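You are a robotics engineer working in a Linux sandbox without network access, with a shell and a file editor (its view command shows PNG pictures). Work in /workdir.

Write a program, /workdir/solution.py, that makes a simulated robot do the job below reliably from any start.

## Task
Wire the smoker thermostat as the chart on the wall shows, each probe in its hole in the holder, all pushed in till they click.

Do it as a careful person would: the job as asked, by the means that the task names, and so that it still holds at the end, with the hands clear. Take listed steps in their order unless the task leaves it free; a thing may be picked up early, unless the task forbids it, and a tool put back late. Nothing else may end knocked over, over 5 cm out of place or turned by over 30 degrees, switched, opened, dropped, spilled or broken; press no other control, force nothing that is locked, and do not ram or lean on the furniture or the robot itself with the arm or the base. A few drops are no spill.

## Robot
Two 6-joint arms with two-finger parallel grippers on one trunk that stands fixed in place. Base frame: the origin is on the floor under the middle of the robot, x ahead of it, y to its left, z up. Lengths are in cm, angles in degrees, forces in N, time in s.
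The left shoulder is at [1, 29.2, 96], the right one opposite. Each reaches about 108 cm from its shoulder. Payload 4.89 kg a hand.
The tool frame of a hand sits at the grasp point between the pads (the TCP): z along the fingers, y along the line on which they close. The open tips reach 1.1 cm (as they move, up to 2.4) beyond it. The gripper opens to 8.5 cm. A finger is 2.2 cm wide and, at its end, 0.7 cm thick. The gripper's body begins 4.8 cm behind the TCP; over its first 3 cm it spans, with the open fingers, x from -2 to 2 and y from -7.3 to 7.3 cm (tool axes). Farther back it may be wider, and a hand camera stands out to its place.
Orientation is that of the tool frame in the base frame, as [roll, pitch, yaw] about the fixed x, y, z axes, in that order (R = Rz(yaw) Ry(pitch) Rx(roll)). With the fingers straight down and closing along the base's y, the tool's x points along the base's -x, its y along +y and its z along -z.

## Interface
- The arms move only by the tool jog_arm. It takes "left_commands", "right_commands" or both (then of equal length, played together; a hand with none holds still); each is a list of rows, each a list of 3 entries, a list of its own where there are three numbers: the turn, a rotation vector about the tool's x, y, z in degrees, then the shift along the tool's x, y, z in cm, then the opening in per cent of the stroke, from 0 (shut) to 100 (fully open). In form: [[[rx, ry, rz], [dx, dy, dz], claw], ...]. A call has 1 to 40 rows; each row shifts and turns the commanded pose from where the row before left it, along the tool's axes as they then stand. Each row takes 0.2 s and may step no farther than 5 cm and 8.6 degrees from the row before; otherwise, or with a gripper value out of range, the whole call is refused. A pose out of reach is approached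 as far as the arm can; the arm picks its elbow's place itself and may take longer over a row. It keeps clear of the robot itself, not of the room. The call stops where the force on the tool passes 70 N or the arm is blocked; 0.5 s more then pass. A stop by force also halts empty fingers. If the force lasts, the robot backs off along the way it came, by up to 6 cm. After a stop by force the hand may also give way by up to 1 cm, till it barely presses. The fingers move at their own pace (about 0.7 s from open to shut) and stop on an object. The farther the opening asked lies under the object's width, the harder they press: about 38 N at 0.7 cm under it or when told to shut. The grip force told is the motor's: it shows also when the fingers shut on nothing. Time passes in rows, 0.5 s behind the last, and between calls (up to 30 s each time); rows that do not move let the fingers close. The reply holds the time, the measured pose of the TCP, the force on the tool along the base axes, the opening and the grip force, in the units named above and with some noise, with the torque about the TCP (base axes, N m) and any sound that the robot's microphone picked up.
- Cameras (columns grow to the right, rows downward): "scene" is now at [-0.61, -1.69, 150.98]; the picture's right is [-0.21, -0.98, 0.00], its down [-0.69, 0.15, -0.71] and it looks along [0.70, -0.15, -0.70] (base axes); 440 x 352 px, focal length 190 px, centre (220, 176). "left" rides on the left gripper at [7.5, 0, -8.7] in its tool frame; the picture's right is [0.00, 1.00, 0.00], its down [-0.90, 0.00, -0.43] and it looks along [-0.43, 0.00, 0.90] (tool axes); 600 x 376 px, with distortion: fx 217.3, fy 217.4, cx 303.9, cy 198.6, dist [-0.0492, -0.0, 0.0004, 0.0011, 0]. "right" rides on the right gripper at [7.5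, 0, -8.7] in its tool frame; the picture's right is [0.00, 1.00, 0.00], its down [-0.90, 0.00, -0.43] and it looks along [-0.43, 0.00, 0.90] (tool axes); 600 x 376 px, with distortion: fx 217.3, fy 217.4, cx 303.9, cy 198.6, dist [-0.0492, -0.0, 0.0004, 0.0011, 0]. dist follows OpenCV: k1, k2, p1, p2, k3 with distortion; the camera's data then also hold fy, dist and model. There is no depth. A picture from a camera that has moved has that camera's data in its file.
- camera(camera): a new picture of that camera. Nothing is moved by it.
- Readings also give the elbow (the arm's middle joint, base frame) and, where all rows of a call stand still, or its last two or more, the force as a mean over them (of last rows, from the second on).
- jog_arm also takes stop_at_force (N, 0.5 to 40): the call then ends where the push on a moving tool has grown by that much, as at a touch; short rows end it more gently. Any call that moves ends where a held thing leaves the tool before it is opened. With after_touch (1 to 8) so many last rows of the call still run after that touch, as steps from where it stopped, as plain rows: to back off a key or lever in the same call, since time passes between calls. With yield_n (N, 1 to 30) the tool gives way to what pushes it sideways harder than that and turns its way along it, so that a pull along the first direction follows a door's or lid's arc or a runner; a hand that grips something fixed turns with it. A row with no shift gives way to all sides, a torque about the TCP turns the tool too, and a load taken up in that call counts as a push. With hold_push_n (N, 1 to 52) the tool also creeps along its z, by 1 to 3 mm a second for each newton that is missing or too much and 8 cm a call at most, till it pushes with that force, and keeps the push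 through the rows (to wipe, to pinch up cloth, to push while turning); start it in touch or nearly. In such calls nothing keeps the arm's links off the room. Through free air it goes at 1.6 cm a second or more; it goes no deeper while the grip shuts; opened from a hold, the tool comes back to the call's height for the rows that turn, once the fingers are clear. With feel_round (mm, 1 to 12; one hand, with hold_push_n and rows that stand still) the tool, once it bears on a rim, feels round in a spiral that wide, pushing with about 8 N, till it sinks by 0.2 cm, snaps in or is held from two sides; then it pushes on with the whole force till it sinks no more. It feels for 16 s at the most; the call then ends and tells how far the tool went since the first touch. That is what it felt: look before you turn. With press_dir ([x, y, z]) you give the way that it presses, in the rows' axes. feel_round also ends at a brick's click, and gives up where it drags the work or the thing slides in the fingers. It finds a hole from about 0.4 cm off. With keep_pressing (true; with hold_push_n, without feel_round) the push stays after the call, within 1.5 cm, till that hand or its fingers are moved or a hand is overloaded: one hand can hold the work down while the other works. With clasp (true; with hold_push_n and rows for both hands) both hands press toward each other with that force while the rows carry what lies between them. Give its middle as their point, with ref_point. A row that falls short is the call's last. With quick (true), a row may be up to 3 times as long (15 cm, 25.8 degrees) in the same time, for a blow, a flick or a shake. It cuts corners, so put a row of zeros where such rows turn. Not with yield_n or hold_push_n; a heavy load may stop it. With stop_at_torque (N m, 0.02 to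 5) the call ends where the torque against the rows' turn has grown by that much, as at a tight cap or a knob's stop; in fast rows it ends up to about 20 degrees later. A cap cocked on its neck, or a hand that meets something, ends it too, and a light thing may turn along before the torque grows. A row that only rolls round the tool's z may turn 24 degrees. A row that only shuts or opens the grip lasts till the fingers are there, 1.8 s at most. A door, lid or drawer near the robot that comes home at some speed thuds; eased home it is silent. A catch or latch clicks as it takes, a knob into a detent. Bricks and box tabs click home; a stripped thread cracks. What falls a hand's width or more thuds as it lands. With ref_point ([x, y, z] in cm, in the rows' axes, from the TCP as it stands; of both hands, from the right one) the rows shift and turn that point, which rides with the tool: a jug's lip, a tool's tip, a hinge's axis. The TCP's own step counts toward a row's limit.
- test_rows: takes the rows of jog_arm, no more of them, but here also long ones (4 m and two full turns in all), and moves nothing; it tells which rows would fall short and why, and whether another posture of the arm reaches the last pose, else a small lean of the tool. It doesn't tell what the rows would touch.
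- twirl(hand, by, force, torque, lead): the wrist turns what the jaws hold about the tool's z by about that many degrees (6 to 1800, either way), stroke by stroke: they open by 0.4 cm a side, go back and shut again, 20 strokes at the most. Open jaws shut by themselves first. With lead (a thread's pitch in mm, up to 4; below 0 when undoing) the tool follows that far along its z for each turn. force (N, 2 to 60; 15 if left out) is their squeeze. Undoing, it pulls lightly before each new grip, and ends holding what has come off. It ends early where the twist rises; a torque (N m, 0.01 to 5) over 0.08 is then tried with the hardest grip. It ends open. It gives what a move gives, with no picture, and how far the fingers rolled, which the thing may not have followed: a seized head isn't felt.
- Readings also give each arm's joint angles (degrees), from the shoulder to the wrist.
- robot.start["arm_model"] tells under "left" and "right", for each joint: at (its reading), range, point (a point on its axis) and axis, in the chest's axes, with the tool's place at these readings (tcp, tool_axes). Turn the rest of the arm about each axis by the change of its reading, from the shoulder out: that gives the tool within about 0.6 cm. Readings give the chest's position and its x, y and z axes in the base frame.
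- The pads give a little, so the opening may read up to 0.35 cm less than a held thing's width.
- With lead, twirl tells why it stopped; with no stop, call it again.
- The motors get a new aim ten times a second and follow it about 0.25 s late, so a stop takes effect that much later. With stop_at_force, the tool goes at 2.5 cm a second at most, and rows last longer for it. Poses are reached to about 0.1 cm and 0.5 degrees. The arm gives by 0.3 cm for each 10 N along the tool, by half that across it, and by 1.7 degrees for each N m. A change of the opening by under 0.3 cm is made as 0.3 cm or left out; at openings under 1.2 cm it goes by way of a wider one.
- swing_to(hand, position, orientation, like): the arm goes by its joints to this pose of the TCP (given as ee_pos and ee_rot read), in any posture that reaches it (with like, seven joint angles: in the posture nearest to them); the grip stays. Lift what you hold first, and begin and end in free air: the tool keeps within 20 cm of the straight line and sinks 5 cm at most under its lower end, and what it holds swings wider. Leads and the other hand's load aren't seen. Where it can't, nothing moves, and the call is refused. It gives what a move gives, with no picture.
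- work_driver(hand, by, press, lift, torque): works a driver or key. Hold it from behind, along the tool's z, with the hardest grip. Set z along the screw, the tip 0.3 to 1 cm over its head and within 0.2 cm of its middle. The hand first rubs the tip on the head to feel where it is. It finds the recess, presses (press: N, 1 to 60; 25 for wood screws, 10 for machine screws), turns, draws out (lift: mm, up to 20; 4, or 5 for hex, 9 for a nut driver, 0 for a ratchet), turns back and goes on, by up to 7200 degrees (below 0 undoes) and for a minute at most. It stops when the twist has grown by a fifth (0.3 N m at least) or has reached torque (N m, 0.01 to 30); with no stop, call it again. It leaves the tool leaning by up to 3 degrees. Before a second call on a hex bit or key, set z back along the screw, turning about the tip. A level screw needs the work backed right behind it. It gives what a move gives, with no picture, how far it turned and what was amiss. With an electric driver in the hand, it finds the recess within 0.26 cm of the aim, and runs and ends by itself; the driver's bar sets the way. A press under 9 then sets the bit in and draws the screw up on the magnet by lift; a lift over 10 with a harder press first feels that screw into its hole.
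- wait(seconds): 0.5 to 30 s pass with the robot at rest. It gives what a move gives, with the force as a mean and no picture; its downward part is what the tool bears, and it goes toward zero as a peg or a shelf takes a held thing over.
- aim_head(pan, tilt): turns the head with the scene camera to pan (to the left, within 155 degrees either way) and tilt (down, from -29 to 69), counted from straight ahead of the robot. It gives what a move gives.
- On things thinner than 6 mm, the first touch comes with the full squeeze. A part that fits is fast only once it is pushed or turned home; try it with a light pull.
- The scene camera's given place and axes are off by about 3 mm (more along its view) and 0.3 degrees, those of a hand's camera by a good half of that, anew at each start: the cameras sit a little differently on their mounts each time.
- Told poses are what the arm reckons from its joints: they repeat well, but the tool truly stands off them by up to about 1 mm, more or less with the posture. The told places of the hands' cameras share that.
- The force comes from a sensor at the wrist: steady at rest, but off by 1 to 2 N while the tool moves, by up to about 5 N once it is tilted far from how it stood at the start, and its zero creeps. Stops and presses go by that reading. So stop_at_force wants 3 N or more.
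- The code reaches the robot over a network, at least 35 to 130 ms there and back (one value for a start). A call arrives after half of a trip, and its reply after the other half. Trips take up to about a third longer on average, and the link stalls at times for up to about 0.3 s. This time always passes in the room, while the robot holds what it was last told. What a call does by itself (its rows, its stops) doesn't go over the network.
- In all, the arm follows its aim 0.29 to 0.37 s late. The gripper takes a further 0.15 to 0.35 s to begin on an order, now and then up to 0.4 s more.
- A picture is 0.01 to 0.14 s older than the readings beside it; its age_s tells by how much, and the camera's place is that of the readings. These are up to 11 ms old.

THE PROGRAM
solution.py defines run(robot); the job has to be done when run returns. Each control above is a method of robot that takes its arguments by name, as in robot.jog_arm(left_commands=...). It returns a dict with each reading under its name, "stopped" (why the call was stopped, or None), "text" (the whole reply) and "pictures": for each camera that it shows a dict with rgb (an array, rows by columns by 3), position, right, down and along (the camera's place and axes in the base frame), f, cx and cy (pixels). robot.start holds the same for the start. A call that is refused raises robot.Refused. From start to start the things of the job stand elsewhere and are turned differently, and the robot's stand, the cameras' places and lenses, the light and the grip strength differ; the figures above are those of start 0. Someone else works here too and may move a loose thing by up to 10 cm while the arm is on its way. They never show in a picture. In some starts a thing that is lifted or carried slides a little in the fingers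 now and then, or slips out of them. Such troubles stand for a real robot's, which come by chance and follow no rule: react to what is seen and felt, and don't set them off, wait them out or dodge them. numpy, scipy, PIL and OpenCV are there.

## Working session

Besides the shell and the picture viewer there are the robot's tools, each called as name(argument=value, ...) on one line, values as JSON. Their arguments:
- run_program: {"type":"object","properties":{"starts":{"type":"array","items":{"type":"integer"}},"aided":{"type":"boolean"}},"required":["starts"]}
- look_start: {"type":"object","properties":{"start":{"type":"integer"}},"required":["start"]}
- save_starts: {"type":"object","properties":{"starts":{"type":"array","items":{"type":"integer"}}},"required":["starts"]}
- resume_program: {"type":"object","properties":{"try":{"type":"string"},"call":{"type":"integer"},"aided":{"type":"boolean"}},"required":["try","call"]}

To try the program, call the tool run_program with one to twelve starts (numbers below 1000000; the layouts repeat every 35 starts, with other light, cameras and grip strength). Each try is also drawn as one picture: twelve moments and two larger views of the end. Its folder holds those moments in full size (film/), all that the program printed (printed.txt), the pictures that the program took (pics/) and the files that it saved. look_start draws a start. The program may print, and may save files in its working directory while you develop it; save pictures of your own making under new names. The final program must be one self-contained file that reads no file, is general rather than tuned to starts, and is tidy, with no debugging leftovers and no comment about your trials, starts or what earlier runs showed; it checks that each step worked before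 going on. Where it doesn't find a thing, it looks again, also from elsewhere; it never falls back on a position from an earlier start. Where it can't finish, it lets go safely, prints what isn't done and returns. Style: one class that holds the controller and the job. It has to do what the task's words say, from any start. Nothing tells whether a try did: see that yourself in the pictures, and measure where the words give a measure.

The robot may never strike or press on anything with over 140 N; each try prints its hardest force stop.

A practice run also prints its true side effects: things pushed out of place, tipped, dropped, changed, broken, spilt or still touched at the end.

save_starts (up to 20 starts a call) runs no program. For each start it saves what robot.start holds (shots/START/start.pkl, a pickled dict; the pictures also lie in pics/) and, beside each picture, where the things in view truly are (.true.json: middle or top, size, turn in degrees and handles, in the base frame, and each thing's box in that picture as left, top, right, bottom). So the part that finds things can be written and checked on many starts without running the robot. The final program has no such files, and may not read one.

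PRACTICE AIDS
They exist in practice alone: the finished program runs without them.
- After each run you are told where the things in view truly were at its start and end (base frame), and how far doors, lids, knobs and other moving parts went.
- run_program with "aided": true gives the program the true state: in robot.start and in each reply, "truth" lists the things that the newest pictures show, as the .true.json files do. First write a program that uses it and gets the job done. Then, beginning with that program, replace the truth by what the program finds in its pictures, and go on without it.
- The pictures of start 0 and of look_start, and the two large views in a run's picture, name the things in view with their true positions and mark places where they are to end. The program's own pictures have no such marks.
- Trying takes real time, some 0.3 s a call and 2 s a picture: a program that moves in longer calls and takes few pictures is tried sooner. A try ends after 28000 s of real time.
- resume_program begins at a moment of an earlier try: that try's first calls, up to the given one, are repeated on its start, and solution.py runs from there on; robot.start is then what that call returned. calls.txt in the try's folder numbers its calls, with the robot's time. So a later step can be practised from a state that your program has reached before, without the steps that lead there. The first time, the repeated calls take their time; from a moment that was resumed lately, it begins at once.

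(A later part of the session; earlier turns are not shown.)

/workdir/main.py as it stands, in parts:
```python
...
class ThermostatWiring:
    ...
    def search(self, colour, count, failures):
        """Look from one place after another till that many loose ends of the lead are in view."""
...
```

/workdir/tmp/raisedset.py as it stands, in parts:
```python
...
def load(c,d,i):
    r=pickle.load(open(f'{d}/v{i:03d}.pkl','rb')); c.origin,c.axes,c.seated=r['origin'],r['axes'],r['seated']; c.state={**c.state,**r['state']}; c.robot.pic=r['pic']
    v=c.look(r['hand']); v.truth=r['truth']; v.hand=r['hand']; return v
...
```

run_program(starts=[2100,2101,2102,2103,2104,2105,2106,2107,2108,2109,2110,2111], aided=false)

```text
start 2100: the program ran to its end; ended at 729 s after 307 calls; force stops 0; side effects: none; picture: runs/040_start2100/film.png
truly, at the start (base frame, cm): black lead middle [62.2, 12.0, 74.2]; black plug middle [72.0, 12.5, 74.7], turned -102.0 degrees; black plug middle [70.9, 7.4, 74.7], turned -102.0 degrees; white lead middle [72.6, -1.6, 74.3]; white plug middle [79.8, 5.2, 74.7], turned -62.0 degrees; white plug middle [82.2, 0.6, 74.7], turned -62.0 degrees; red lead middle [67.2, -15.0, 74.3]; red plug middle [74.7, -7.9, 74.7], turned -60.0 degrees; red probe middle [77.5, -12.3, 74.7], turned -60.0 degrees; blue lead middle [70.3, -20.1, 74.4]; blue plug middle [80.0, -23.5, 74.7], turned -123.0 degrees; blue probe middle [77.5, -28.0, 74.7], turned -123.0 degrees; yellow lead middle [82.1, -45.2, 74.3]; yellow plug middle [91.4, -40.7, 74.7], turned -78.0 degrees; yellow probe middle [92.8, -45.7, 74.7], turned -78.0 degrees; drip pan middle [53.2, 35.2, 76.1], turned 0.0 degrees
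truly, at the end (base frame, cm): black lead middle [78.0, 2.8, 76.8]; black plug middle [86.5, 12.0, 79.0], turned -90.0 degrees; white lead middle [77.4, -4.2, 76.5]; white plug middle [86.5, 1.8, 79.0], turned -90.0 degrees; red lead middle [79.6, -24.1, 76.1]; red probe middle [88.5, -32.2, 79.0], turned -90.0 degrees; blue lead middle [78.8, -27.5, 76.4]; blue probe middle [88.5, -36.4, 79.0], turned -90.0 degrees; yellow lead middle [77.7, -25.3, 76.7]; yellow probe middle [88.5, -28.0, 79.0], turned -90.0 degrees; drip pan middle [53.2, 35.2, 76.1], turned 0.0 degrees; cooking grate middle [70.3, 38.2, 75.9], turned -90.0 degrees; heat baffle middle [57.3, 55.2, 77.2], turned 0.0 degrees; peppered brisket piece middle [50.1, 55.5, 76.0], turned 0.0 degrees
blue lead: pushed into HOLDER C
blue lead: pushed into FLAT
red lead: pushed into HOLDER B
red lead: pushed into PIT
yellow lead: pushed into POINT
yellow lead: pushed into HOLDER A
white lead: pushed into FAN
white lead: pushed into BLOWER
black lead: pushed into POWER
black lead: pushed into BATTERY
all five leads are wired

start 2101: the program ran to its end; ended at 706 s after 285 calls; force stops 0; side effects: none; picture: runs/040_start2101/film.png
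truly, at the start (base frame, cm): black lead middle [66.9, 18.8, 74.3]; black plug middle [76.0, 15.1, 74.7], turned -127.0 degrees; black plug middle [72.9, 11.0, 74.7], turned -127.0 degrees; white lead middle [68.8, -2.9, 74.4]; white plug middle [76.8, 2.5, 74.7], turned -70.0 degrees; red lead middle [67.0, -6.4, 74.3]; red probe middle [74.7, -13.8, 74.7], turned -120.0 degrees; blue lead middle [66.8, -24.9, 74.3]; blue plug middle [77.0, -23.0, 74.7], turned -93.0 degrees; blue probe middle [77.0, -28.2, 74.7], turned -93.0 degrees; yellow lead middle [71.3, -41.3, 74.3]; yellow plug middle [81.3, -39.0, 74.7], turned -91.0 degrees; yellow probe middle [81.6, -44.2, 74.7], turned -91.0 degrees; drip pan middle [53.2, 35.2, 76.1], turned 0.0 degrees; cooking grate middle [70.3, 38.2, 75.9], turned -90.0 degrees; chimney cap middle [84.7, 28.5, 76.6], turned -90.0 degrees
truly, at the end (base frame, cm): black lead middle [78.0, 2.7, 76.8]; black plug middle [86.5, 12.0, 79.0], turned -90.0 degrees; white lead middle [79.0, -7.9, 77.1]; white plug middle [86.5, 1.8, 78.9], turned -89.0 degrees; red lead middle [78.7, -22.6, 76.8]; red probe middle [88.5, -32.2, 79.0], turned -90.0 degrees; blue lead middle [78.7, -27.2, 76.6]; blue probe middle [88.5, -36.4, 79.0], turned -90.0 degrees; yellow lead middle [77.6, -25.0, 77.1]; yellow probe middle [88.5, -28.0, 79.0], turned -90.0 degrees; drip pan middle [53.2, 35.2, 76.1], turned 0.0 degrees; cooking grate middle [70.3, 38.2, 75.9], turned -90.0 degrees; heat baffle middle [57.3, 55.2, 77.2], turned 0.0 degrees; peppered brisket piece middle [50.1, 55.5, 76.0], turned 0.0 degrees
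blue lead: pushed into FLAT
blue lead: pushed into HOLDER C
red lead: pushed into HOLDER B
red lead: pushed into PIT
yellow lead: pushed into POINT
yellow lead: pushed into HOLDER A
white lead: pushed into FAN
white lead: pushed into BLOWER
black lead: pushed into POWER
black lead: pushed into BATTERY
all five leads are wired

start 2102: the program ran to its end; ended at 724 s after 327 calls; force stops 0; side effects: none; picture: runs/040_start2102/film.png
truly, at the start (base frame, cm): black lead middle [64.8, 12.2, 74.2]; black plug middle [74.6, 13.7, 74.7], turned -97.0 degrees; black plug middle [74.0, 8.5, 74.7], turned -97.0 degrees; white lead middle [67.7, -1.4, 74.3]; white plug middle [76.6, 2.7, 74.7], turned -79.0 degrees; white plug middle [77.6, -2.0, 74.7], turned -82.0 degrees; red lead middle [66.6, -10.4, 74.3]; red plug middle [76.9, -9.0, 74.7], turned -95.0 degrees; red probe middle [76.5, -14.2, 74.7], turned -98.0 degrees; blue lead middle [63.1, -18.2, 74.4]; blue plug middle [73.4, -18.6, 74.7], turned -107.0 degrees; blue probe middle [72.2, -23.6, 74.7], turned -108.0 degrees; yellow lead middle [72.4, -27.4, 74.5]; yellow plug middle [83.1, -28.7, 74.7], turned -126.0 degrees; yellow probe middle [80.4, -33.1, 74.7], turned -126.0 degrees; drip pan middle [53.2, 35.2, 76.1], turned 0.0 degrees
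truly, at the end (base frame, cm): black lead middle [77.9, 2.9, 76.8]; black plug middle [86.5, 12.0, 79.0], turned -90.0 degrees; white lead middle [77.4, -4.2, 76.5]; white plug middle [86.5, 1.8, 79.0], turned -90.0 degrees; red lead middle [79.4, -24.1, 76.1]; red probe middle [88.5, -32.2, 79.0], turned -90.0 degrees; blue lead middle [78.6, -27.6, 76.7]; blue probe middle [88.5, -36.4, 79.0], turned -90.0 degrees; yellow lead middle [78.2, -27.5, 77.5]; yellow probe middle [88.5, -28.0, 79.0], turned -90.0 degrees; drip pan middle [53.2, 35.2, 76.1], turned 0.0 degrees; cooking grate middle [70.3, 38.2, 75.9], turned -90.0 degrees; heat baffle middle [57.3, 55.2, 77.2], turned 0.0 degrees; peppered brisket piece middle [50.1, 55.5, 76.0], turned 0.0 degrees
blue lead: pushed into HOLDER C
blue lead: pushed into FLAT
red lead: pushed into HOLDER B
red lead: pushed into PIT
yellow lead: pushed into POINT
yellow lead: pushed into HOLDER A
white lead: pushed into FAN
white lead: pushed into BLOWER
black lead: pushed into POWER
black lead: pushed into BATTERY
all five leads are wired

start 2103: the program ran to its end; ended at 712 s after 310 calls; force stops 0; side effects: none; picture: runs/040_start2103/film.png
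truly, at the start (base frame, cm): black lead middle [61.6, 12.9, 74.1]; black plug middle [71.4, 12.9, 74.7], turned -105.0 degrees; black plug middle [70.1, 8.0, 74.7], turned -105.0 degrees; white lead middle [69.0, -3.1, 74.4]; white plug middle [77.6, 2.1, 74.7], turned -74.0 degrees; white plug middle [78.7, -3.1, 74.7], turned -79.0 degrees; red lead middle [71.2, -7.9, 74.3]; blue lead middle [70.2, -28.4, 74.3]; blue plug middle [78.3, -21.9, 74.7], turned -65.0 degrees; blue probe middle [80.7, -26.5, 74.7], turned -65.0 degrees; yellow lead middle [66.4, -34.1, 74.4]; yellow plug middle [76.6, -33.1, 74.7], turned -99.0 degrees; yellow probe middle [76.3, -38.3, 74.7], turned -97.0 degrees; drip pan middle [53.2, 35.2, 76.1], turned 0.0 degrees
truly, at the end (base frame, cm): black lead middle [78.0, 2.7, 76.8]; black plug middle [86.5, 12.0, 79.0], turned -90.0 degrees; white lead middle [77.4, -4.2, 76.5]; white plug middle [86.5, 1.8, 79.0], turned -90.0 degrees; red lead middle [78.6, -23.6, 76.8]; red probe middle [88.5, -32.2, 79.0], turned -90.0 degrees; blue lead middle [78.6, -27.2, 76.6]; blue probe middle [88.5, -36.4, 79.0], turned -90.0 degrees; yellow lead middle [77.6, -25.1, 77.0]; yellow probe middle [88.5, -28.0, 79.0], turned -90.0 degrees; drip pan middle [53.2, 35.2, 76.1], turned 0.0 degrees; cooking grate middle [70.3, 38.2, 75.9], turned -90.0 degrees; heat baffle middle [57.3, 55.2, 77.2], turned 0.0 degrees; peppered brisket piece middle [50.1, 55.5, 76.0], turned 0.0 degrees
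blue lead: pushed into FLAT
blue lead: pushed into HOLDER C
red lead: pushed into HOLDER B
red lead: pushed into PIT
yellow lead: pushed into POINT
yellow lead: pushed into HOLDER A
white lead: pushed into FAN
white lead: pushed into BLOWER
black lead: pushed into POWER
black lead: pushed into BATTERY
all five leads are wired

start 2104: the program ran to its end; ended at 721 s after 314 calls; force stops 0; side effects: none; picture: runs/040_start2104/film.png
truly, at the start (base frame, cm): black lead middle [69.4, 7.0, 74.2]; black plug middle [76.4, 13.3, 74.7], turned -57.0 degrees; black plug middle [79.3, 9.0, 74.7], turned -57.0 degrees; white lead middle [62.2, 0.6, 74.2]; white plug middle [73.9, 2.8, 74.7], turned -77.0 degrees; white plug middle [69.1, -4.1, 74.7], turned -103.0 degrees; red lead middle [68.5, -10.0, 74.3]; red plug middle [78.8, -8.6, 74.7], turned -92.0 degrees; red probe middle [78.4, -13.8, 74.7], turned -98.0 degrees; blue lead middle [66.6, -29.9, 74.3]; blue plug middle [75.2, -24.2, 74.7], turned -70.0 degrees; blue probe middle [77.3, -29.0, 74.7], turned -70.0 degrees; yellow lead middle [73.4, -31.9, 74.9]; yellow plug middle [83.4, -34.5, 74.7], turned -115.0 degrees; yellow probe middle [81.5, -39.3, 74.7], turned -115.0 degrees; drip pan middle [53.2, 35.2, 76.1], turned 0.0 degrees
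truly, at the end (base frame, cm): black lead middle [78.0, 3.1, 76.7]; black plug middle [86.5, 12.0, 79.0], turned -90.0 degrees; white lead middle [77.4, -4.2, 76.4]; white plug middle [86.5, 1.8, 79.0], turned -90.0 degrees; red lead middle [78.5, -23.6, 77.0]; red probe middle [88.5, -32.2, 79.0], turned -90.0 degrees; blue lead middle [78.6, -27.2, 76.8]; blue probe middle [88.5, -36.4, 79.0], turned -90.0 degrees; yellow lead middle [77.4, -24.8, 77.1]; yellow probe middle [88.5, -28.0, 79.0], turned -90.0 degrees; drip pan middle [53.2, 35.2, 76.1], turned 0.0 degrees; cooking grate middle [70.3, 38.2, 75.9], turned -90.0 degrees; heat baffle middle [57.3, 55.2, 77.2], turned 0.0 degrees; peppered brisket piece middle [50.1, 55.5, 76.0], turned 0.0 degrees
blue lead: pushed into FLAT
blue lead: pushed into HOLDER C
red lead: pushed into HOLDER B
red lead: pushed into PIT
yellow lead: pushed into POINT
yellow lead: pushed into HOLDER A
white lead: pushed into FAN
white lead: pushed into BLOWER
black lead: pushed into POWER
black lead: pushed into BATTERY
all five leads are wired

start 2105: the program ran to its end; ended at 665 s after 301 calls; force stops 0; side effects: none; picture: runs/040_start2105/film.png
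truly, at the start (base frame, cm): black lead middle [61.5, 13.1, 74.3]; black plug middle [71.3, 13.1, 74.7], turned -106.0 degrees; black plug middle [69.9, 8.1, 74.7], turned -106.0 degrees; white lead middle [60.1, -1.4, 74.3]; white plug middle [69.0, 2.7, 74.7], turned -81.0 degrees; white plug middle [69.9, -2.4, 74.7], turned -81.0 degrees; red lead middle [59.2, -14.1, 74.3]; red plug middle [67.9, -8.6, 74.7], turned -71.0 degrees; red probe middle [69.8, -13.4, 74.7], turned -71.0 degrees; blue lead middle [54.8, -23.2, 74.3]; blue plug middle [64.9, -21.0, 74.7], turned -91.0 degrees; blue probe middle [65.1, -26.1, 74.7], turned -91.0 degrees; yellow lead middle [55.9, -35.4, 74.3]; yellow plug middle [66.2, -36.0, 74.7], turned -107.0 degrees; yellow probe middle [65.0, -41.0, 74.7], turned -107.0 degrees
truly, at the end (base frame, cm): black lead middle [68.0, 2.7, 76.8]; black plug middle [76.5, 12.0, 79.0], turned -90.0 degrees; black plug middle [76.5, -6.4, 79.0], turned -90.0 degrees; white lead middle [67.4, -4.2, 76.6]; white plug middle [76.5, 1.8, 79.0], turned -90.0 degrees; white plug middle [76.5, -10.2, 79.0], turned -90.0 degrees; red lead middle [68.6, -23.6, 76.8]; red plug middle [76.7, -14.0, 79.0], turned -90.0 degrees; red probe middle [78.5, -32.2, 79.0], turned -90.0 degrees; blue lead middle [68.6, -27.2, 76.7]; blue plug middle [76.7, -17.8, 79.0], turned -90.0 degrees; blue probe middle [78.5, -36.4, 79.0], turned -90.0 degrees; yellow lead middle [67.6, -25.1, 77.0]; yellow plug middle [76.7, -21.6, 79.0], turned -90.0 degrees; yellow probe middle [78.5, -28.0, 79.0], turned -90.0 degrees; drip pan middle [43.2, 35.2, 76.1], turned 0.0 degrees
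blue lead: pushed into FLAT
blue lead: pushed into HOLDER C
red lead: pushed into HOLDER B
red lead: pushed into PIT
yellow lead: pushed into POINT
yellow lead: pushed into HOLDER A
white lead: pushed into FAN
white lead: pushed into BLOWER
black lead: pushed into POWER
black lead: pushed into BATTERY
all five leads are wired

start 2106: the program ran to its end; ended at 748 s after 333 calls; force stops 0; side effects: none; picture: runs/040_start2106/film.png
truly, at the start (base frame, cm): black lead middle [67.9, 9.2, 74.4]; black plug middle [77.7, 9.5, 74.7], turned -104.0 degrees; black plug middle [76.7, 4.6, 74.7], turned -107.0 degrees; white lead middle [73.4, 4.0, 74.3]; white plug middle [83.2, 4.6, 74.7], turned -102.0 degrees; white plug middle [82.2, -0.5, 74.7], turned -102.0 degrees; red lead middle [67.1, -19.0, 74.3]; red plug middle [74.9, -12.2, 74.7], turned -63.0 degrees; red probe middle [77.6, -16.7, 74.7], turned -63.0 degrees; blue lead middle [71.1, -31.4, 74.3]; blue plug middle [77.9, -23.6, 74.7], turned -55.0 degrees; blue probe middle [81.1, -27.6, 74.7], turned -55.0 degrees; yellow lead middle [69.0, -39.4, 74.4]; yellow plug middle [78.8, -36.7, 74.7], turned -91.0 degrees; yellow probe middle [79.6, -41.9, 74.7], turned -87.0 degrees; drip pan middle [53.2, 30.2, 76.1], turned 0.0 degrees
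truly, at the end (base frame, cm): black lead middle [78.0, -2.0, 76.7]; black plug middle [86.5, 7.0, 79.0], turned -90.0 degrees; white lead middle [77.5, -9.1, 76.3]; white plug middle [86.5, -3.2, 79.0], turned -90.0 degrees; red lead middle [78.6, -28.5, 76.8]; red probe middle [88.5, -37.2, 79.0], turned -90.0 degrees; blue lead middle [78.6, -32.5, 76.7]; yellow lead middle [77.6, -30.1, 77.0]; yellow plug middle [86.7, -26.6, 79.0], turned -90.0 degrees; yellow probe middle [88.5, -33.0, 79.0], turned -90.0 degrees; drip pan middle [53.2, 30.2, 76.1], turned 0.0 degrees; peppered brisket piece middle [50.1, 50.5, 76.0], turned 0.0 degrees; heat baffle middle [57.3, 50.2, 77.2], turned 0.0 degrees; cooking grate middle [70.3, 33.2, 75.9], turned -90.0 degrees
blue lead: pushed into HOLDER C
blue lead: pushed into FLAT
red lead: pushed into HOLDER B
red lead: pushed into PIT
yellow lead: pushed into POINT
yellow lead: pushed into HOLDER A
white lead: pushed into FAN
white lead: pushed into BLOWER
black lead: pushed into BATTERY
black lead: pushed into POWER
all five leads are wired

start 2107: the program ran to its end; ended at 656 s after 302 calls; force stops 0; side effects: none; picture: runs/040_start2107/film.png
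truly, at the start (base frame, cm): black lead middle [63.3, 14.5, 74.3]; black plug middle [73.1, 15.2, 74.7], turned -101.0 degrees; black plug middle [72.1, 10.2, 74.7], turned -101.0 degrees; white lead middle [60.0, 4.3, 74.2]; white plug middle [69.8, 4.0, 74.7], turned -107.0 degrees; white plug middle [68.3, -0.9, 74.7], turned -107.0 degrees; red lead middle [65.1, -14.8, 74.3]; red plug middle [75.3, -13.0, 74.7], turned -94.0 degrees; red probe middle [75.3, -18.2, 74.7], turned -94.0 degrees; blue lead middle [64.9, -24.2, 74.3]; blue plug middle [75.7, -23.9, 74.7], turned -99.0 degrees; blue probe middle [74.0, -29.0, 74.7], turned -103.0 degrees; yellow lead middle [65.2, -33.9, 74.3]; yellow plug middle [75.1, -37.6, 74.7], turned -116.0 degrees; yellow probe middle [72.3, -41.7, 74.7], turned -125.0 degrees; drip pan middle [48.2, 35.2, 76.1], turned 0.0 degrees
truly, at the end (base frame, cm): black lead middle [73.0, 2.7, 76.8]; black plug middle [81.5, 12.0, 79.0], turned -90.0 degrees; black plug middle [81.5, -6.4, 79.0], turned -90.0 degrees; white lead middle [72.4, -4.2, 76.5]; white plug middle [81.5, 1.8, 79.0], turned -90.0 degrees; white plug middle [81.5, -10.2, 79.0], turned -90.0 degrees; red lead middle [73.5, -23.5, 76.8]; red plug middle [81.7, -14.0, 79.0], turned -90.0 degrees; red probe middle [83.5, -32.2, 79.0], turned -90.0 degrees; blue lead middle [73.6, -27.5, 76.8]; blue plug middle [81.7, -17.8, 79.0], turned -90.0 degrees; blue probe middle [83.5, -36.4, 79.0], turned -90.0 degrees; yellow lead middle [72.6, -25.1, 77.0]; yellow plug middle [81.7, -21.6, 79.0], turned -90.0 degrees; yellow probe middle [83.5, -28.0, 79.0], turned -90.0 degrees; drip pan middle [48.2, 35.2, 76.1], turned 0.0 degrees
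blue lead: pushed into HOLDER C
blue lead: pushed into FLAT
red lead: pushed into HOLDER B
red lead: pushed into PIT
yellow lead: pushed into POINT
yellow lead: pushed into HOLDER A
white lead: pushed into FAN
white lead: pushed into BLOWER
black lead: pushed into POWER
black lead: pushed into BATTERY
all five leads are wired

start 2108: the program ran to its end; ended at 740 s after 330 calls; force stops 0; side effects: none; picture: runs/040_start2108/film.png
truly, at the start (base frame, cm): black lead middle [63.7, 10.8, 74.3]; black plug middle [73.1, 7.7, 74.7], turned -123.0 degrees; black plug middle [70.2, 3.4, 74.7], turned -124.0 degrees; white lead middle [68.3, 2.2, 74.3]; white plug middle [77.9, 0.2, 74.7], turned -117.0 degrees; white plug middle [75.6, -4.4, 74.7], turned -117.0 degrees; red lead middle [67.7, -13.9, 74.3]; red plug middle [78.0, -14.2, 74.7], turned -105.0 degrees; red probe middle [77.0, -19.3, 74.7], turned -105.0 degrees; blue lead middle [61.1, -26.4, 74.3]; blue plug middle [71.5, -25.9, 74.7], turned -101.0 degrees; blue probe middle [70.8, -31.1, 74.7], turned -101.0 degrees; yellow lead middle [55.4, -41.3, 74.1]; yellow plug middle [64.8, -36.8, 74.7], turned -78.0 degrees; yellow probe middle [66.1, -41.8, 74.7], turned -78.0 degrees; drip pan middle [48.2, 30.2, 76.1], turned 0.0 degrees
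truly, at the end (base frame, cm): black lead middle [73.0, -2.1, 76.6]; black plug middle [81.5, 7.0, 79.0], turned -90.0 degrees; white lead middle [72.5, -9.1, 76.3]; white plug middle [81.5, -3.2, 79.0], turned -90.0 degrees; red lead middle [73.6, -29.0, 76.9]; red probe middle [83.5, -37.2, 79.0], turned -90.0 degrees; blue lead middle [73.6, -32.2, 76.6]; yellow lead middle [72.6, -30.2, 77.0]; yellow plug middle [81.7, -26.6, 79.0], turned -90.0 degrees; yellow probe middle [83.5, -33.0, 79.0], turned -90.0 degrees; drip pan middle [48.2, 30.2, 76.1], turned 0.0 degrees; heat baffle middle [52.3, 50.2, 77.2], turned 0.0 degrees; cooking grate middle [65.3, 33.2, 75.9], turned -90.0 degrees; peppered brisket piece middle [45.1, 50.5, 76.0], turned 0.0 degrees; lid thermometer middle [79.7, 30.2, 76.7], turned -90.0 degrees; chimney cap middle [79.7, 23.5, 76.6], turned -90.0 degrees
blue lead: pushed into FLAT
blue lead: pushed into HOLDER C
red lead: pushed into HOLDER B
red lead: pushed into PIT
yellow lead: pushed into POINT
yellow lead: pushed into HOLDER A
white lead: pushed into FAN
white lead: pushed into BLOWER
black lead: pushed into BATTERY
black lead: pushed into POWER
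all five leads are wired

start 2109: the program ran to its end; ended at 679 s after 291 calls; force stops 0; side effects: none; picture: runs/040_start2109/film.png
truly, at the start (base frame, cm): black lead middle [73.7, 15.7, 74.3]; black plug middle [83.3, 13.4, 74.7], turned -119.0 degrees; black plug middle [80.8, 8.9, 74.7], turned -119.0 degrees; white lead middle [71.1, 5.8, 74.3]; white plug middle [80.3, 2.3, 74.7], turned -126.0 degrees; white plug middle [77.3, -1.9, 74.7], turned -126.0 degrees; red lead middle [68.1, -19.5, 74.4]; red plug middle [74.9, -11.8, 74.7], turned -54.0 degrees; red probe middle [78.2, -15.7, 74.7], turned -56.0 degrees; blue lead middle [68.7, -22.5, 74.4]; blue plug middle [79.1, -23.4, 74.7], turned -106.0 degrees; blue probe middle [77.5, -28.5, 74.7], turned -110.0 degrees; yellow lead middle [76.4, -47.1, 74.3]; yellow plug middle [84.2, -40.4, 74.7], turned -63.0 degrees; yellow probe middle [86.8, -44.8, 74.7], turned -63.0 degrees
truly, at the end (base frame, cm): black lead middle [78.0, 2.7, 76.8]; black plug middle [86.5, 12.0, 79.0], turned -90.0 degrees; white lead middle [77.4, -4.2, 76.5]; white plug middle [86.5, 1.8, 79.0], turned -90.0 degrees; red lead middle [79.6, -24.4, 76.2]; red probe middle [88.5, -32.2, 79.0], turned -90.0 degrees; blue lead middle [79.2, -26.6, 76.1]; blue probe middle [88.5, -36.4, 79.0], turned -90.0 degrees; yellow lead middle [77.7, -25.2, 76.7]; yellow probe middle [88.5, -28.0, 79.0], turned -90.0 degrees; drip pan middle [53.2, 35.2, 76.1], turned 0.0 degrees; cooking grate middle [70.3, 38.2, 75.9], turned -90.0 degrees; heat baffle middle [57.3, 55.2, 77.2], turned 0.0 degrees; peppered brisket piece middle [50.1, 55.5, 76.0], turned 0.0 degrees
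blue lead: pushed into FLAT
blue lead: pushed into HOLDER C
red lead: pushed into HOLDER B
red lead: pushed into PIT
yellow lead: pushed into POINT
yellow lead: pushed into HOLDER A
white lead: pushed into FAN
white lead: pushed into BLOWER
black lead: pushed into POWER
black lead: pushed into BATTERY
all five leads are wired

start 2110: the program ran to its end; ended at 608 s after 273 calls; force stops 0; side effects: none; picture: runs/040_start2110/film.png
truly, at the start (base frame, cm): black lead middle [61.0, 8.6, 74.3]; black plug middle [68.9, 14.4, 74.7], turned -69.0 degrees; black plug middle [70.8, 9.5, 74.7], turned -69.0 degrees; white lead middle [56.6, -5.4, 74.3]; white plug middle [65.5, -1.1, 74.7], turned -80.0 degrees; white plug middle [66.4, -6.2, 74.7], turned -80.0 degrees; red lead middle [59.8, -17.3, 74.3]; red plug middle [68.3, -11.5, 74.7], turned -69.0 degrees; red probe middle [70.5, -16.2, 74.7], turned -69.0 degrees; blue lead middle [61.6, -22.3, 74.4]; blue plug middle [71.8, -23.6, 74.7], turned -111.0 degrees; blue probe middle [70.2, -28.6, 74.7], turned -111.0 degrees; yellow lead middle [60.3, -38.6, 74.3]; yellow plug middle [70.7, -38.8, 74.7], turned -105.0 degrees; yellow probe middle [69.7, -43.8, 74.7], turned -105.0 degrees; chimney cap middle [74.7, 28.5, 76.6], turned -90.0 degrees
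truly, at the end (base frame, cm): black lead middle [67.9, 2.7, 76.8]; black plug middle [76.5, 12.0, 79.0], turned -90.0 degrees; black plug middle [76.5, -6.4, 79.0], turned -90.0 degrees; white lead middle [67.5, -4.1, 76.4]; white plug middle [76.5, 1.8, 79.0], turned -90.0 degrees; white plug middle [76.5, -10.2, 78.9], turned -90.0 degrees; red lead middle [69.5, -24.2, 76.1]; red plug middle [76.7, -14.0, 79.0], turned -90.0 degrees; red probe middle [78.5, -32.2, 79.0], turned -90.0 degrees; blue lead middle [68.8, -27.5, 76.4]; blue plug middle [76.7, -17.8, 79.0], turned -90.0 degrees; blue probe middle [78.5, -36.4, 79.0], turned -90.0 degrees; yellow lead middle [67.6, -25.0, 76.9]; yellow plug middle [76.7, -21.6, 79.0], turned -90.0 degrees; yellow probe middle [78.5, -28.0, 79.0], turned -90.0 degrees; drip pan middle [43.2, 35.2, 76.1], turned 0.0 degrees
blue lead: pushed into HOLDER C
blue lead: pushed into FLAT
red lead: pushed into HOLDER B
red lead: pushed into PIT
yellow lead: pushed into POINT
yellow lead: pushed into HOLDER A
white lead: pushed into BLOWER
white lead: pushed into FAN
black lead: pushed into POWER
black lead: pushed into BATTERY
all five leads are wired

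start 2111: the program ran to its end; ended at 763 s after 332 calls; force stops 0; side effects: none; picture: runs/040_start2111/film.png
truly, at the start (base frame, cm): black lead middle [71.3, 10.8, 74.3]; black plug middle [80.4, 14.4, 74.7], turned -84.0 degrees; black plug middle [81.0, 9.2, 74.7], turned -84.0 degrees; white lead middle [70.3, -6.2, 74.3]; white plug middle [79.7, -3.1, 74.7], turned -87.0 degrees; white plug middle [80.0, -8.3, 74.7], turned -87.0 degrees; red lead middle [73.0, -9.3, 74.3]; red plug middle [82.8, -12.8, 74.7], turned -124.0 degrees; red probe middle [80.1, -17.2, 74.7], turned -123.0 degrees; blue lead middle [68.7, -26.6, 74.3]; blue plug middle [79.0, -27.9, 74.7], turned -111.0 degrees; blue probe middle [77.4, -32.9, 74.7], turned -111.0 degrees; yellow lead middle [65.3, -38.9, 74.3]; yellow plug middle [75.6, -37.9, 74.7], turned -98.0 degrees; yellow probe middle [75.2, -43.0, 74.7], turned -98.0 degrees; drip pan middle [53.2, 30.2, 76.1], turned 0.0 degrees
truly, at the end (base frame, cm): black lead middle [78.0, -2.3, 76.8]; black plug middle [86.5, 7.0, 79.0], turned -90.0 degrees; white lead middle [77.4, -9.2, 76.5]; white plug middle [86.5, -3.2, 79.0], turned -90.0 degrees; red lead middle [78.7, -28.9, 76.8]; red probe middle [88.5, -37.2, 79.0], turned -90.0 degrees; blue lead middle [78.6, -32.2, 76.6]; yellow lead middle [77.7, -30.2, 76.9]; yellow plug middle [86.7, -26.6, 79.0], turned -90.0 degrees; yellow probe middle [88.5, -33.0, 79.0], turned -90.0 degrees; drip pan middle [53.2, 30.2, 76.1], turned 0.0 degrees; peppered brisket piece middle [50.1, 50.5, 76.0], turned 0.0 degrees; heat baffle middle [57.3, 50.2, 77.2], turned 0.0 degrees; cooking grate middle [70.3, 33.2, 75.9], turned -90.0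 degrees
blue lead: pushed into FLAT
blue lead: pushed into HOLDER C
red lead: pushed into HOLDER B
red lead: pushed into PIT
yellow lead: pushed into POINT
yellow lead: pushed into HOLDER A
white lead: pushed into FAN
white lead: pushed into BLOWER
black lead: pushed into POWER
black lead: pushed into BATTERY
all five leads are wired
```

```bash
cd /workdir; ls runs/040_start2100; ls runs/040_start2100/pics | tail -8; ls runs/040_start2100/film; head -12 runs/040_start2100/calls.txt | cut -c1-260; grep -ciE "click|snap" runs/040_start2100/calls.txt; cat runs/040_start2100/printed.txt | tail -5
```

```text
calls.txt
film
film.png
pics
printed.txt
solution.py
334_left.json
334_left.png
348_right.json
348_right.png
350_right.json
350_right.png
353_left.json
353_left.png
00_0s.png
01_28s.png
02_55s.png
03_92s.png
04_135s.png
05_171s.png
06_217s.png
07_282s.png
08_350s.png
09_492s.png
10_610s.png
11_729s.png
1 1.9 s jog_arm
2 2.0 s camera
3 4.3 s jog_arm
4 7.1 s jog_arm
5 7.1 s camera
6 9.9 s jog_arm
7 11.6 s jog_arm
8 14.4 s jog_arm
9 14.4 s camera
10 17.2 s jog_arm
11 21.6 s jog_arm
12 25.1 s jog_arm
0
white lead: pushed into FAN
white lead: pushed into BLOWER
black lead: pushed into POWER
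black lead: pushed into BATTERY
all five leads are wired
```

View /workdir/runs/040_start2101/film.png

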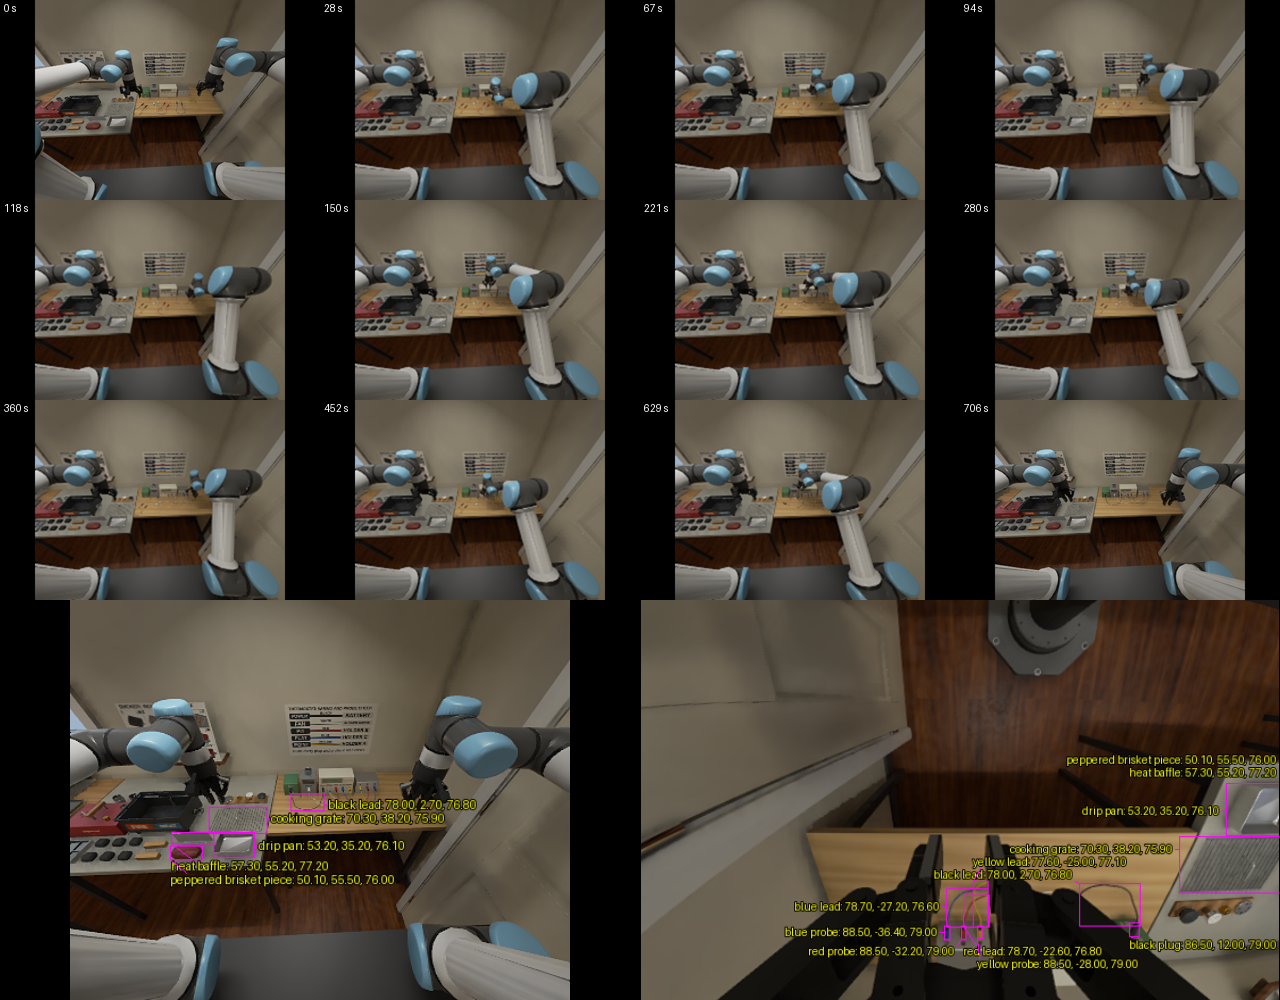

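```bash
cd /workdir; cat > tmp/fin.py <<'EOF'
import sys, glob, json, re, cv2, numpy as np
run = sys.argv[1]
tiles = []
for d in sorted(glob.glob(f'runs/{run}_start*')):
    pics = sorted(glob.glob(d + '/pics/*.png'), key=lambda p: int(re.search(r'(\d+)_\w+\.png', p).group(1)))
    # last three pictures = the final inspection; show the middle one
    p = pics[-2]
    im = cv2.imread(p)
    tiles.append((d.split('start')[1], p, im))
    j = json.load(open(p[:-4] + '.json'))
    print(d, p.split('/')[-1], np.round(j.get('position', 0), 1), np.round(j.get('right', 0), 2))
out = []
for name, p, im in tiles:
    t = cv2.resize(im[70:290, 110:490], None, fx=1.35, fy=1.35, interpolation=cv2.INTER_CUBIC)
    cv2.putText(t, name, (4, 20), cv2.FONT_HERSHEY_SIMPLEX, 0.7, (0, 255, 0), 2)
    out.append(t)
while len(out) % 3: out.append(np.zeros_like(out[0]))
cv2.imwrite(f'tmp/fin_{run}.png', np.vstack([np.hstack(out[i:i + 3]) for i in range(0, len(out), 3)]))
EOF
python3 tmp/fin.py 040
```

```text
runs/040_start2100 350_right.png [ 79.6 -11.9 101.8] [-1.  0.  0.]
runs/040_start2101 328_right.png [ 79.4 -11.8 101.9] [-1.  0.  0.]
runs/040_start2102 357_right.png [ 79.6 -12.1 101.8] [ 1.  0. -0.]
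runs/040_start2103 355_right.png [ 79.6 -11.9 101.9] [-1.   -0.01 -0.  ]
runs/040_start2104 358_right.png [ 79.5 -12.1 101.9] [-1.  0. -0.]
runs/040_start2105 344_right.png [ 69.4 -11.8 102.1] [ 0.  1. -0.]
runs/040_start2106 377_right.png [ 79.5 -16.9 101.9] [-0.  1.  0.]
runs/040_start2107 344_right.png [ 74.5 -11.7 101.9] [-0.  1. -0.]
runs/040_start2108 374_right.png [ 74.2 -17.  101.9] [ 0.  1. -0.]
runs/040_start2109 333_right.png [ 79.8 -12.  101.8] [ 1.    0.   -0.01]
runs/040_start2110 314_right.png [ 69.4 -11.9 102. ] [-0.  1.  0.]
runs/040_start2111 379_right.png [ 79.2 -17.1 101.8] [-0.01  1.   -0.  ]
```

View /workdir/tmp/fin_040.png

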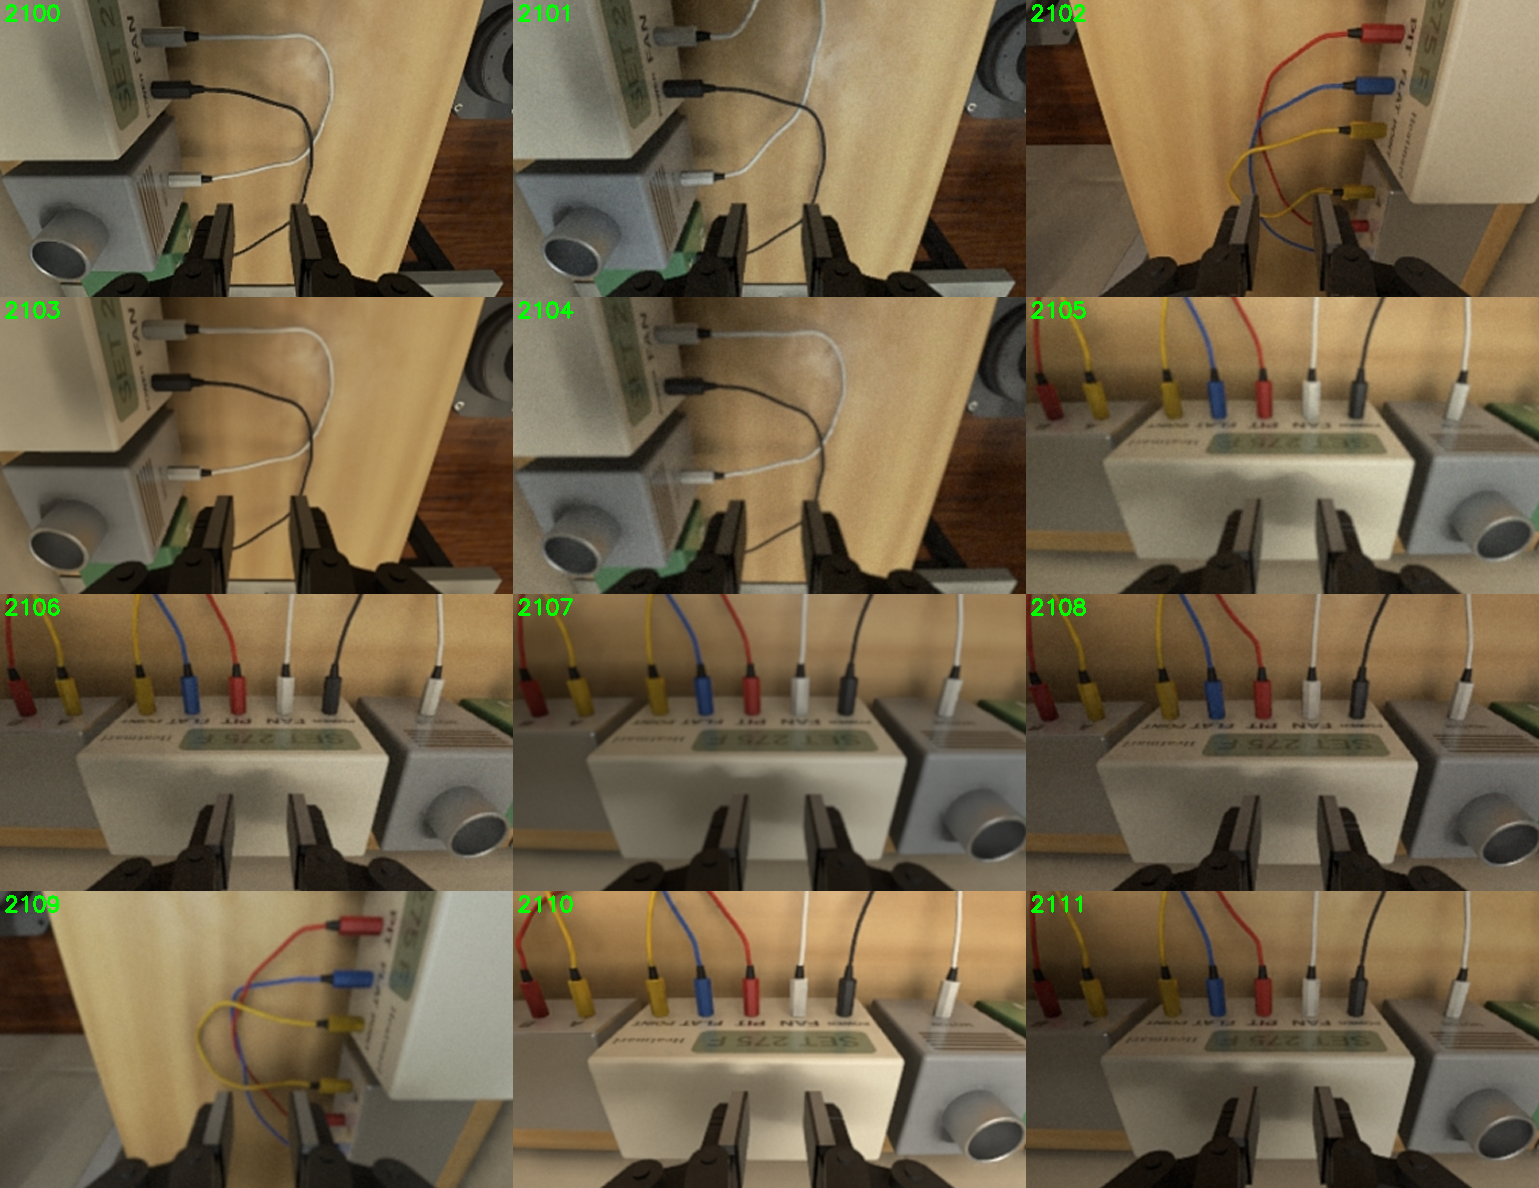

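```bash
cd /workdir; cat > tmp/fin2.py <<'EOF'
import sys, glob, json, re, cv2, numpy as np
run = sys.argv[1]
def key(p): return int(re.search(r'(\d+)_\w+\.png', p).group(1))
def rect(p, X0, Y0):
    """The plug row resampled from above at socket height."""
    j = json.load(open(p[:-4] + '.json')); im = cv2.imread(p)
    ys, xs = np.arange(Y0 + 29, Y0 - 25.5, -1 / 22), np.arange(X0 + 1.5, X0 - 6, -1 / 22)
    P = np.stack([*np.meshgrid(xs, ys, indexing='ij'), np.full((len(xs), len(ys)), 79.3)], -1) - j['position']
    c = P @ np.array([j['right'], j['down'], j['along']]).T
    x, y = c[..., 0] / np.maximum(c[..., 2], 1e-3), c[..., 1] / np.maximum(c[..., 2], 1e-3)
    r = np.minimum(x * x + y * y, 5); s = 1 + j['dist'][0] * r
    return cv2.remap(im, (x * s * j['f'] + j['cx']).astype('f'), (y * s * j['fy'] + j['cy']).astype('f'), cv2.INTER_CUBIC), ys
rows = []
for d in sorted(glob.glob(f'runs/{run}_start*')):
    pics = sorted(glob.glob(d + '/pics/*.png'), key=key)
    J = [json.load(open(p[:-4] + '.json')) for p in pics]
    e = J[-2]['position']
    X0 = min((88.2, 83.2, 78.2), key=lambda v: abs(v - 8.7 - e[0])); Y0 = min((-14, -19, -24), key=lambda v: abs(v + 2 - e[1]))
    (a, ys), (b, _), (c, _) = (rect(p, X0, Y0) for p in pics[-3:])
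    row = np.where((ys - Y0 < -10.8)[None, :, None], a, np.where((ys - Y0 < 11)[None, :, None], b, c))
    if abs(J[-2]['right'][0]) > .5 and J[-2]['right'][0] < 0:
        row = np.where((ys - Y0 < -1.9)[None, :, None] & (row.sum(2, keepdims=True) == 0), a, row)
    row = np.ascontiguousarray(np.clip(row * (150 / np.percentile(row, 85)), 0, 255).astype(np.uint8))[:125]
    cv2.putText(row, d.split('start')[1], (2, 16), cv2.FONT_HERSHEY_SIMPLEX, 0.55, (0, 255, 0), 2)
    rows.append(row)
    low = [(key(p), np.round(j['position'], 0)) for p, j in zip(pics, J) if j['position'][2] < 89.5]
    print(d, 'X0', X0, 'Y0', Y0, 'pictures', len(pics), 'at grip height', len(low))
cv2.imwrite(f'tmp/rows_{run}.png', np.vstack(rows))
EOF
python3 tmp/fin2.py 040; python3 - <<'EOF'
import glob, json, re
import numpy as np
pics = sorted(glob.glob('/workdir/runs/040_start2110/pics/*.json'))
print([(p.split('/')[-1][:-5], round(json.load(open(p))['position'][2],1)) for p in pics])
EOF
```

```text
runs/040_start2100 X0 88.2 Y0 -14 pictures 58 at grip height 15
runs/040_start2101 X0 88.2 Y0 -14 pictures 52 at grip height 14
runs/040_start2102 X0 88.2 Y0 -14 pictures 59 at grip height 16
runs/040_start2103 X0 88.2 Y0 -14 pictures 59 at grip height 16
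runs/040_start2104 X0 88.2 Y0 -14 pictures 59 at grip height 16
runs/040_start2105 X0 78.2 Y0 -14 pictures 59 at grip height 16
runs/040_start2106 X0 88.2 Y0 -19 pictures 59 at grip height 16
runs/040_start2107 X0 83.2 Y0 -14 pictures 59 at grip height 16
runs/040_start2108 X0 83.2 Y0 -19 pictures 63 at grip height 18
runs/040_start2109 X0 88.2 Y0 -14 pictures 56 at grip height 15
runs/040_start2110 X0 78.2 Y0 -14 pictures 52 at grip height 14
runs/040_start2111 X0 88.2 Y0 -19 pictures 63 at grip height 18
[('000_left', 119.2), ('000_right', 116.1), ('000_scene', 150.7), ('002_left', 105.7), ('006_left', 88.6), ('011_left', 88.6), ('018_right', 88.6), ('023_right', 88.7), ('026_right', 103.3), ('029_right', 103.3), ('031_right', 102.0), ('036_right', 90.2), ('043_right', 83.1), ('062_right', 103.2), ('065_right', 102.0), ('070_right', 90.1), ('076_right', 83.2), ('091_right', 103.4), ('094_right', 102.0), ('099_right', 90.2), ('107_right', 83.1), ('127_right', 103.2), ('129_right', 101.9), ('134_right', 90.1), ('139_right', 83.2), ('153_right', 103.2), ('156_right', 102.0), ('160_right', 90.2), ('166_right', 83.1), ('181_right', 103.1), ('183_right', 102.0), ('187_right', 90.1), ('193_right', 83.2), ('210_right', 103.0), ('212_right', 101.9), ('216_right', 90.1), ('222_right', 83.1), ('235_right', 103.0), ('237_right', 101.9), ('241_right', 90.0), ('247_right', 83.2), ('261_left', 103.3), ('263_left', 101.9), ('268_left', 90.2), ('273_left', 83.2), ('286_left', 103.1), ('288_left', 101.8), ('292_left', 90.0), ('298_left', 83.1), ('312_right', 101.9), ('314_right', 102.0), ('317_left', 101.8)]
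```

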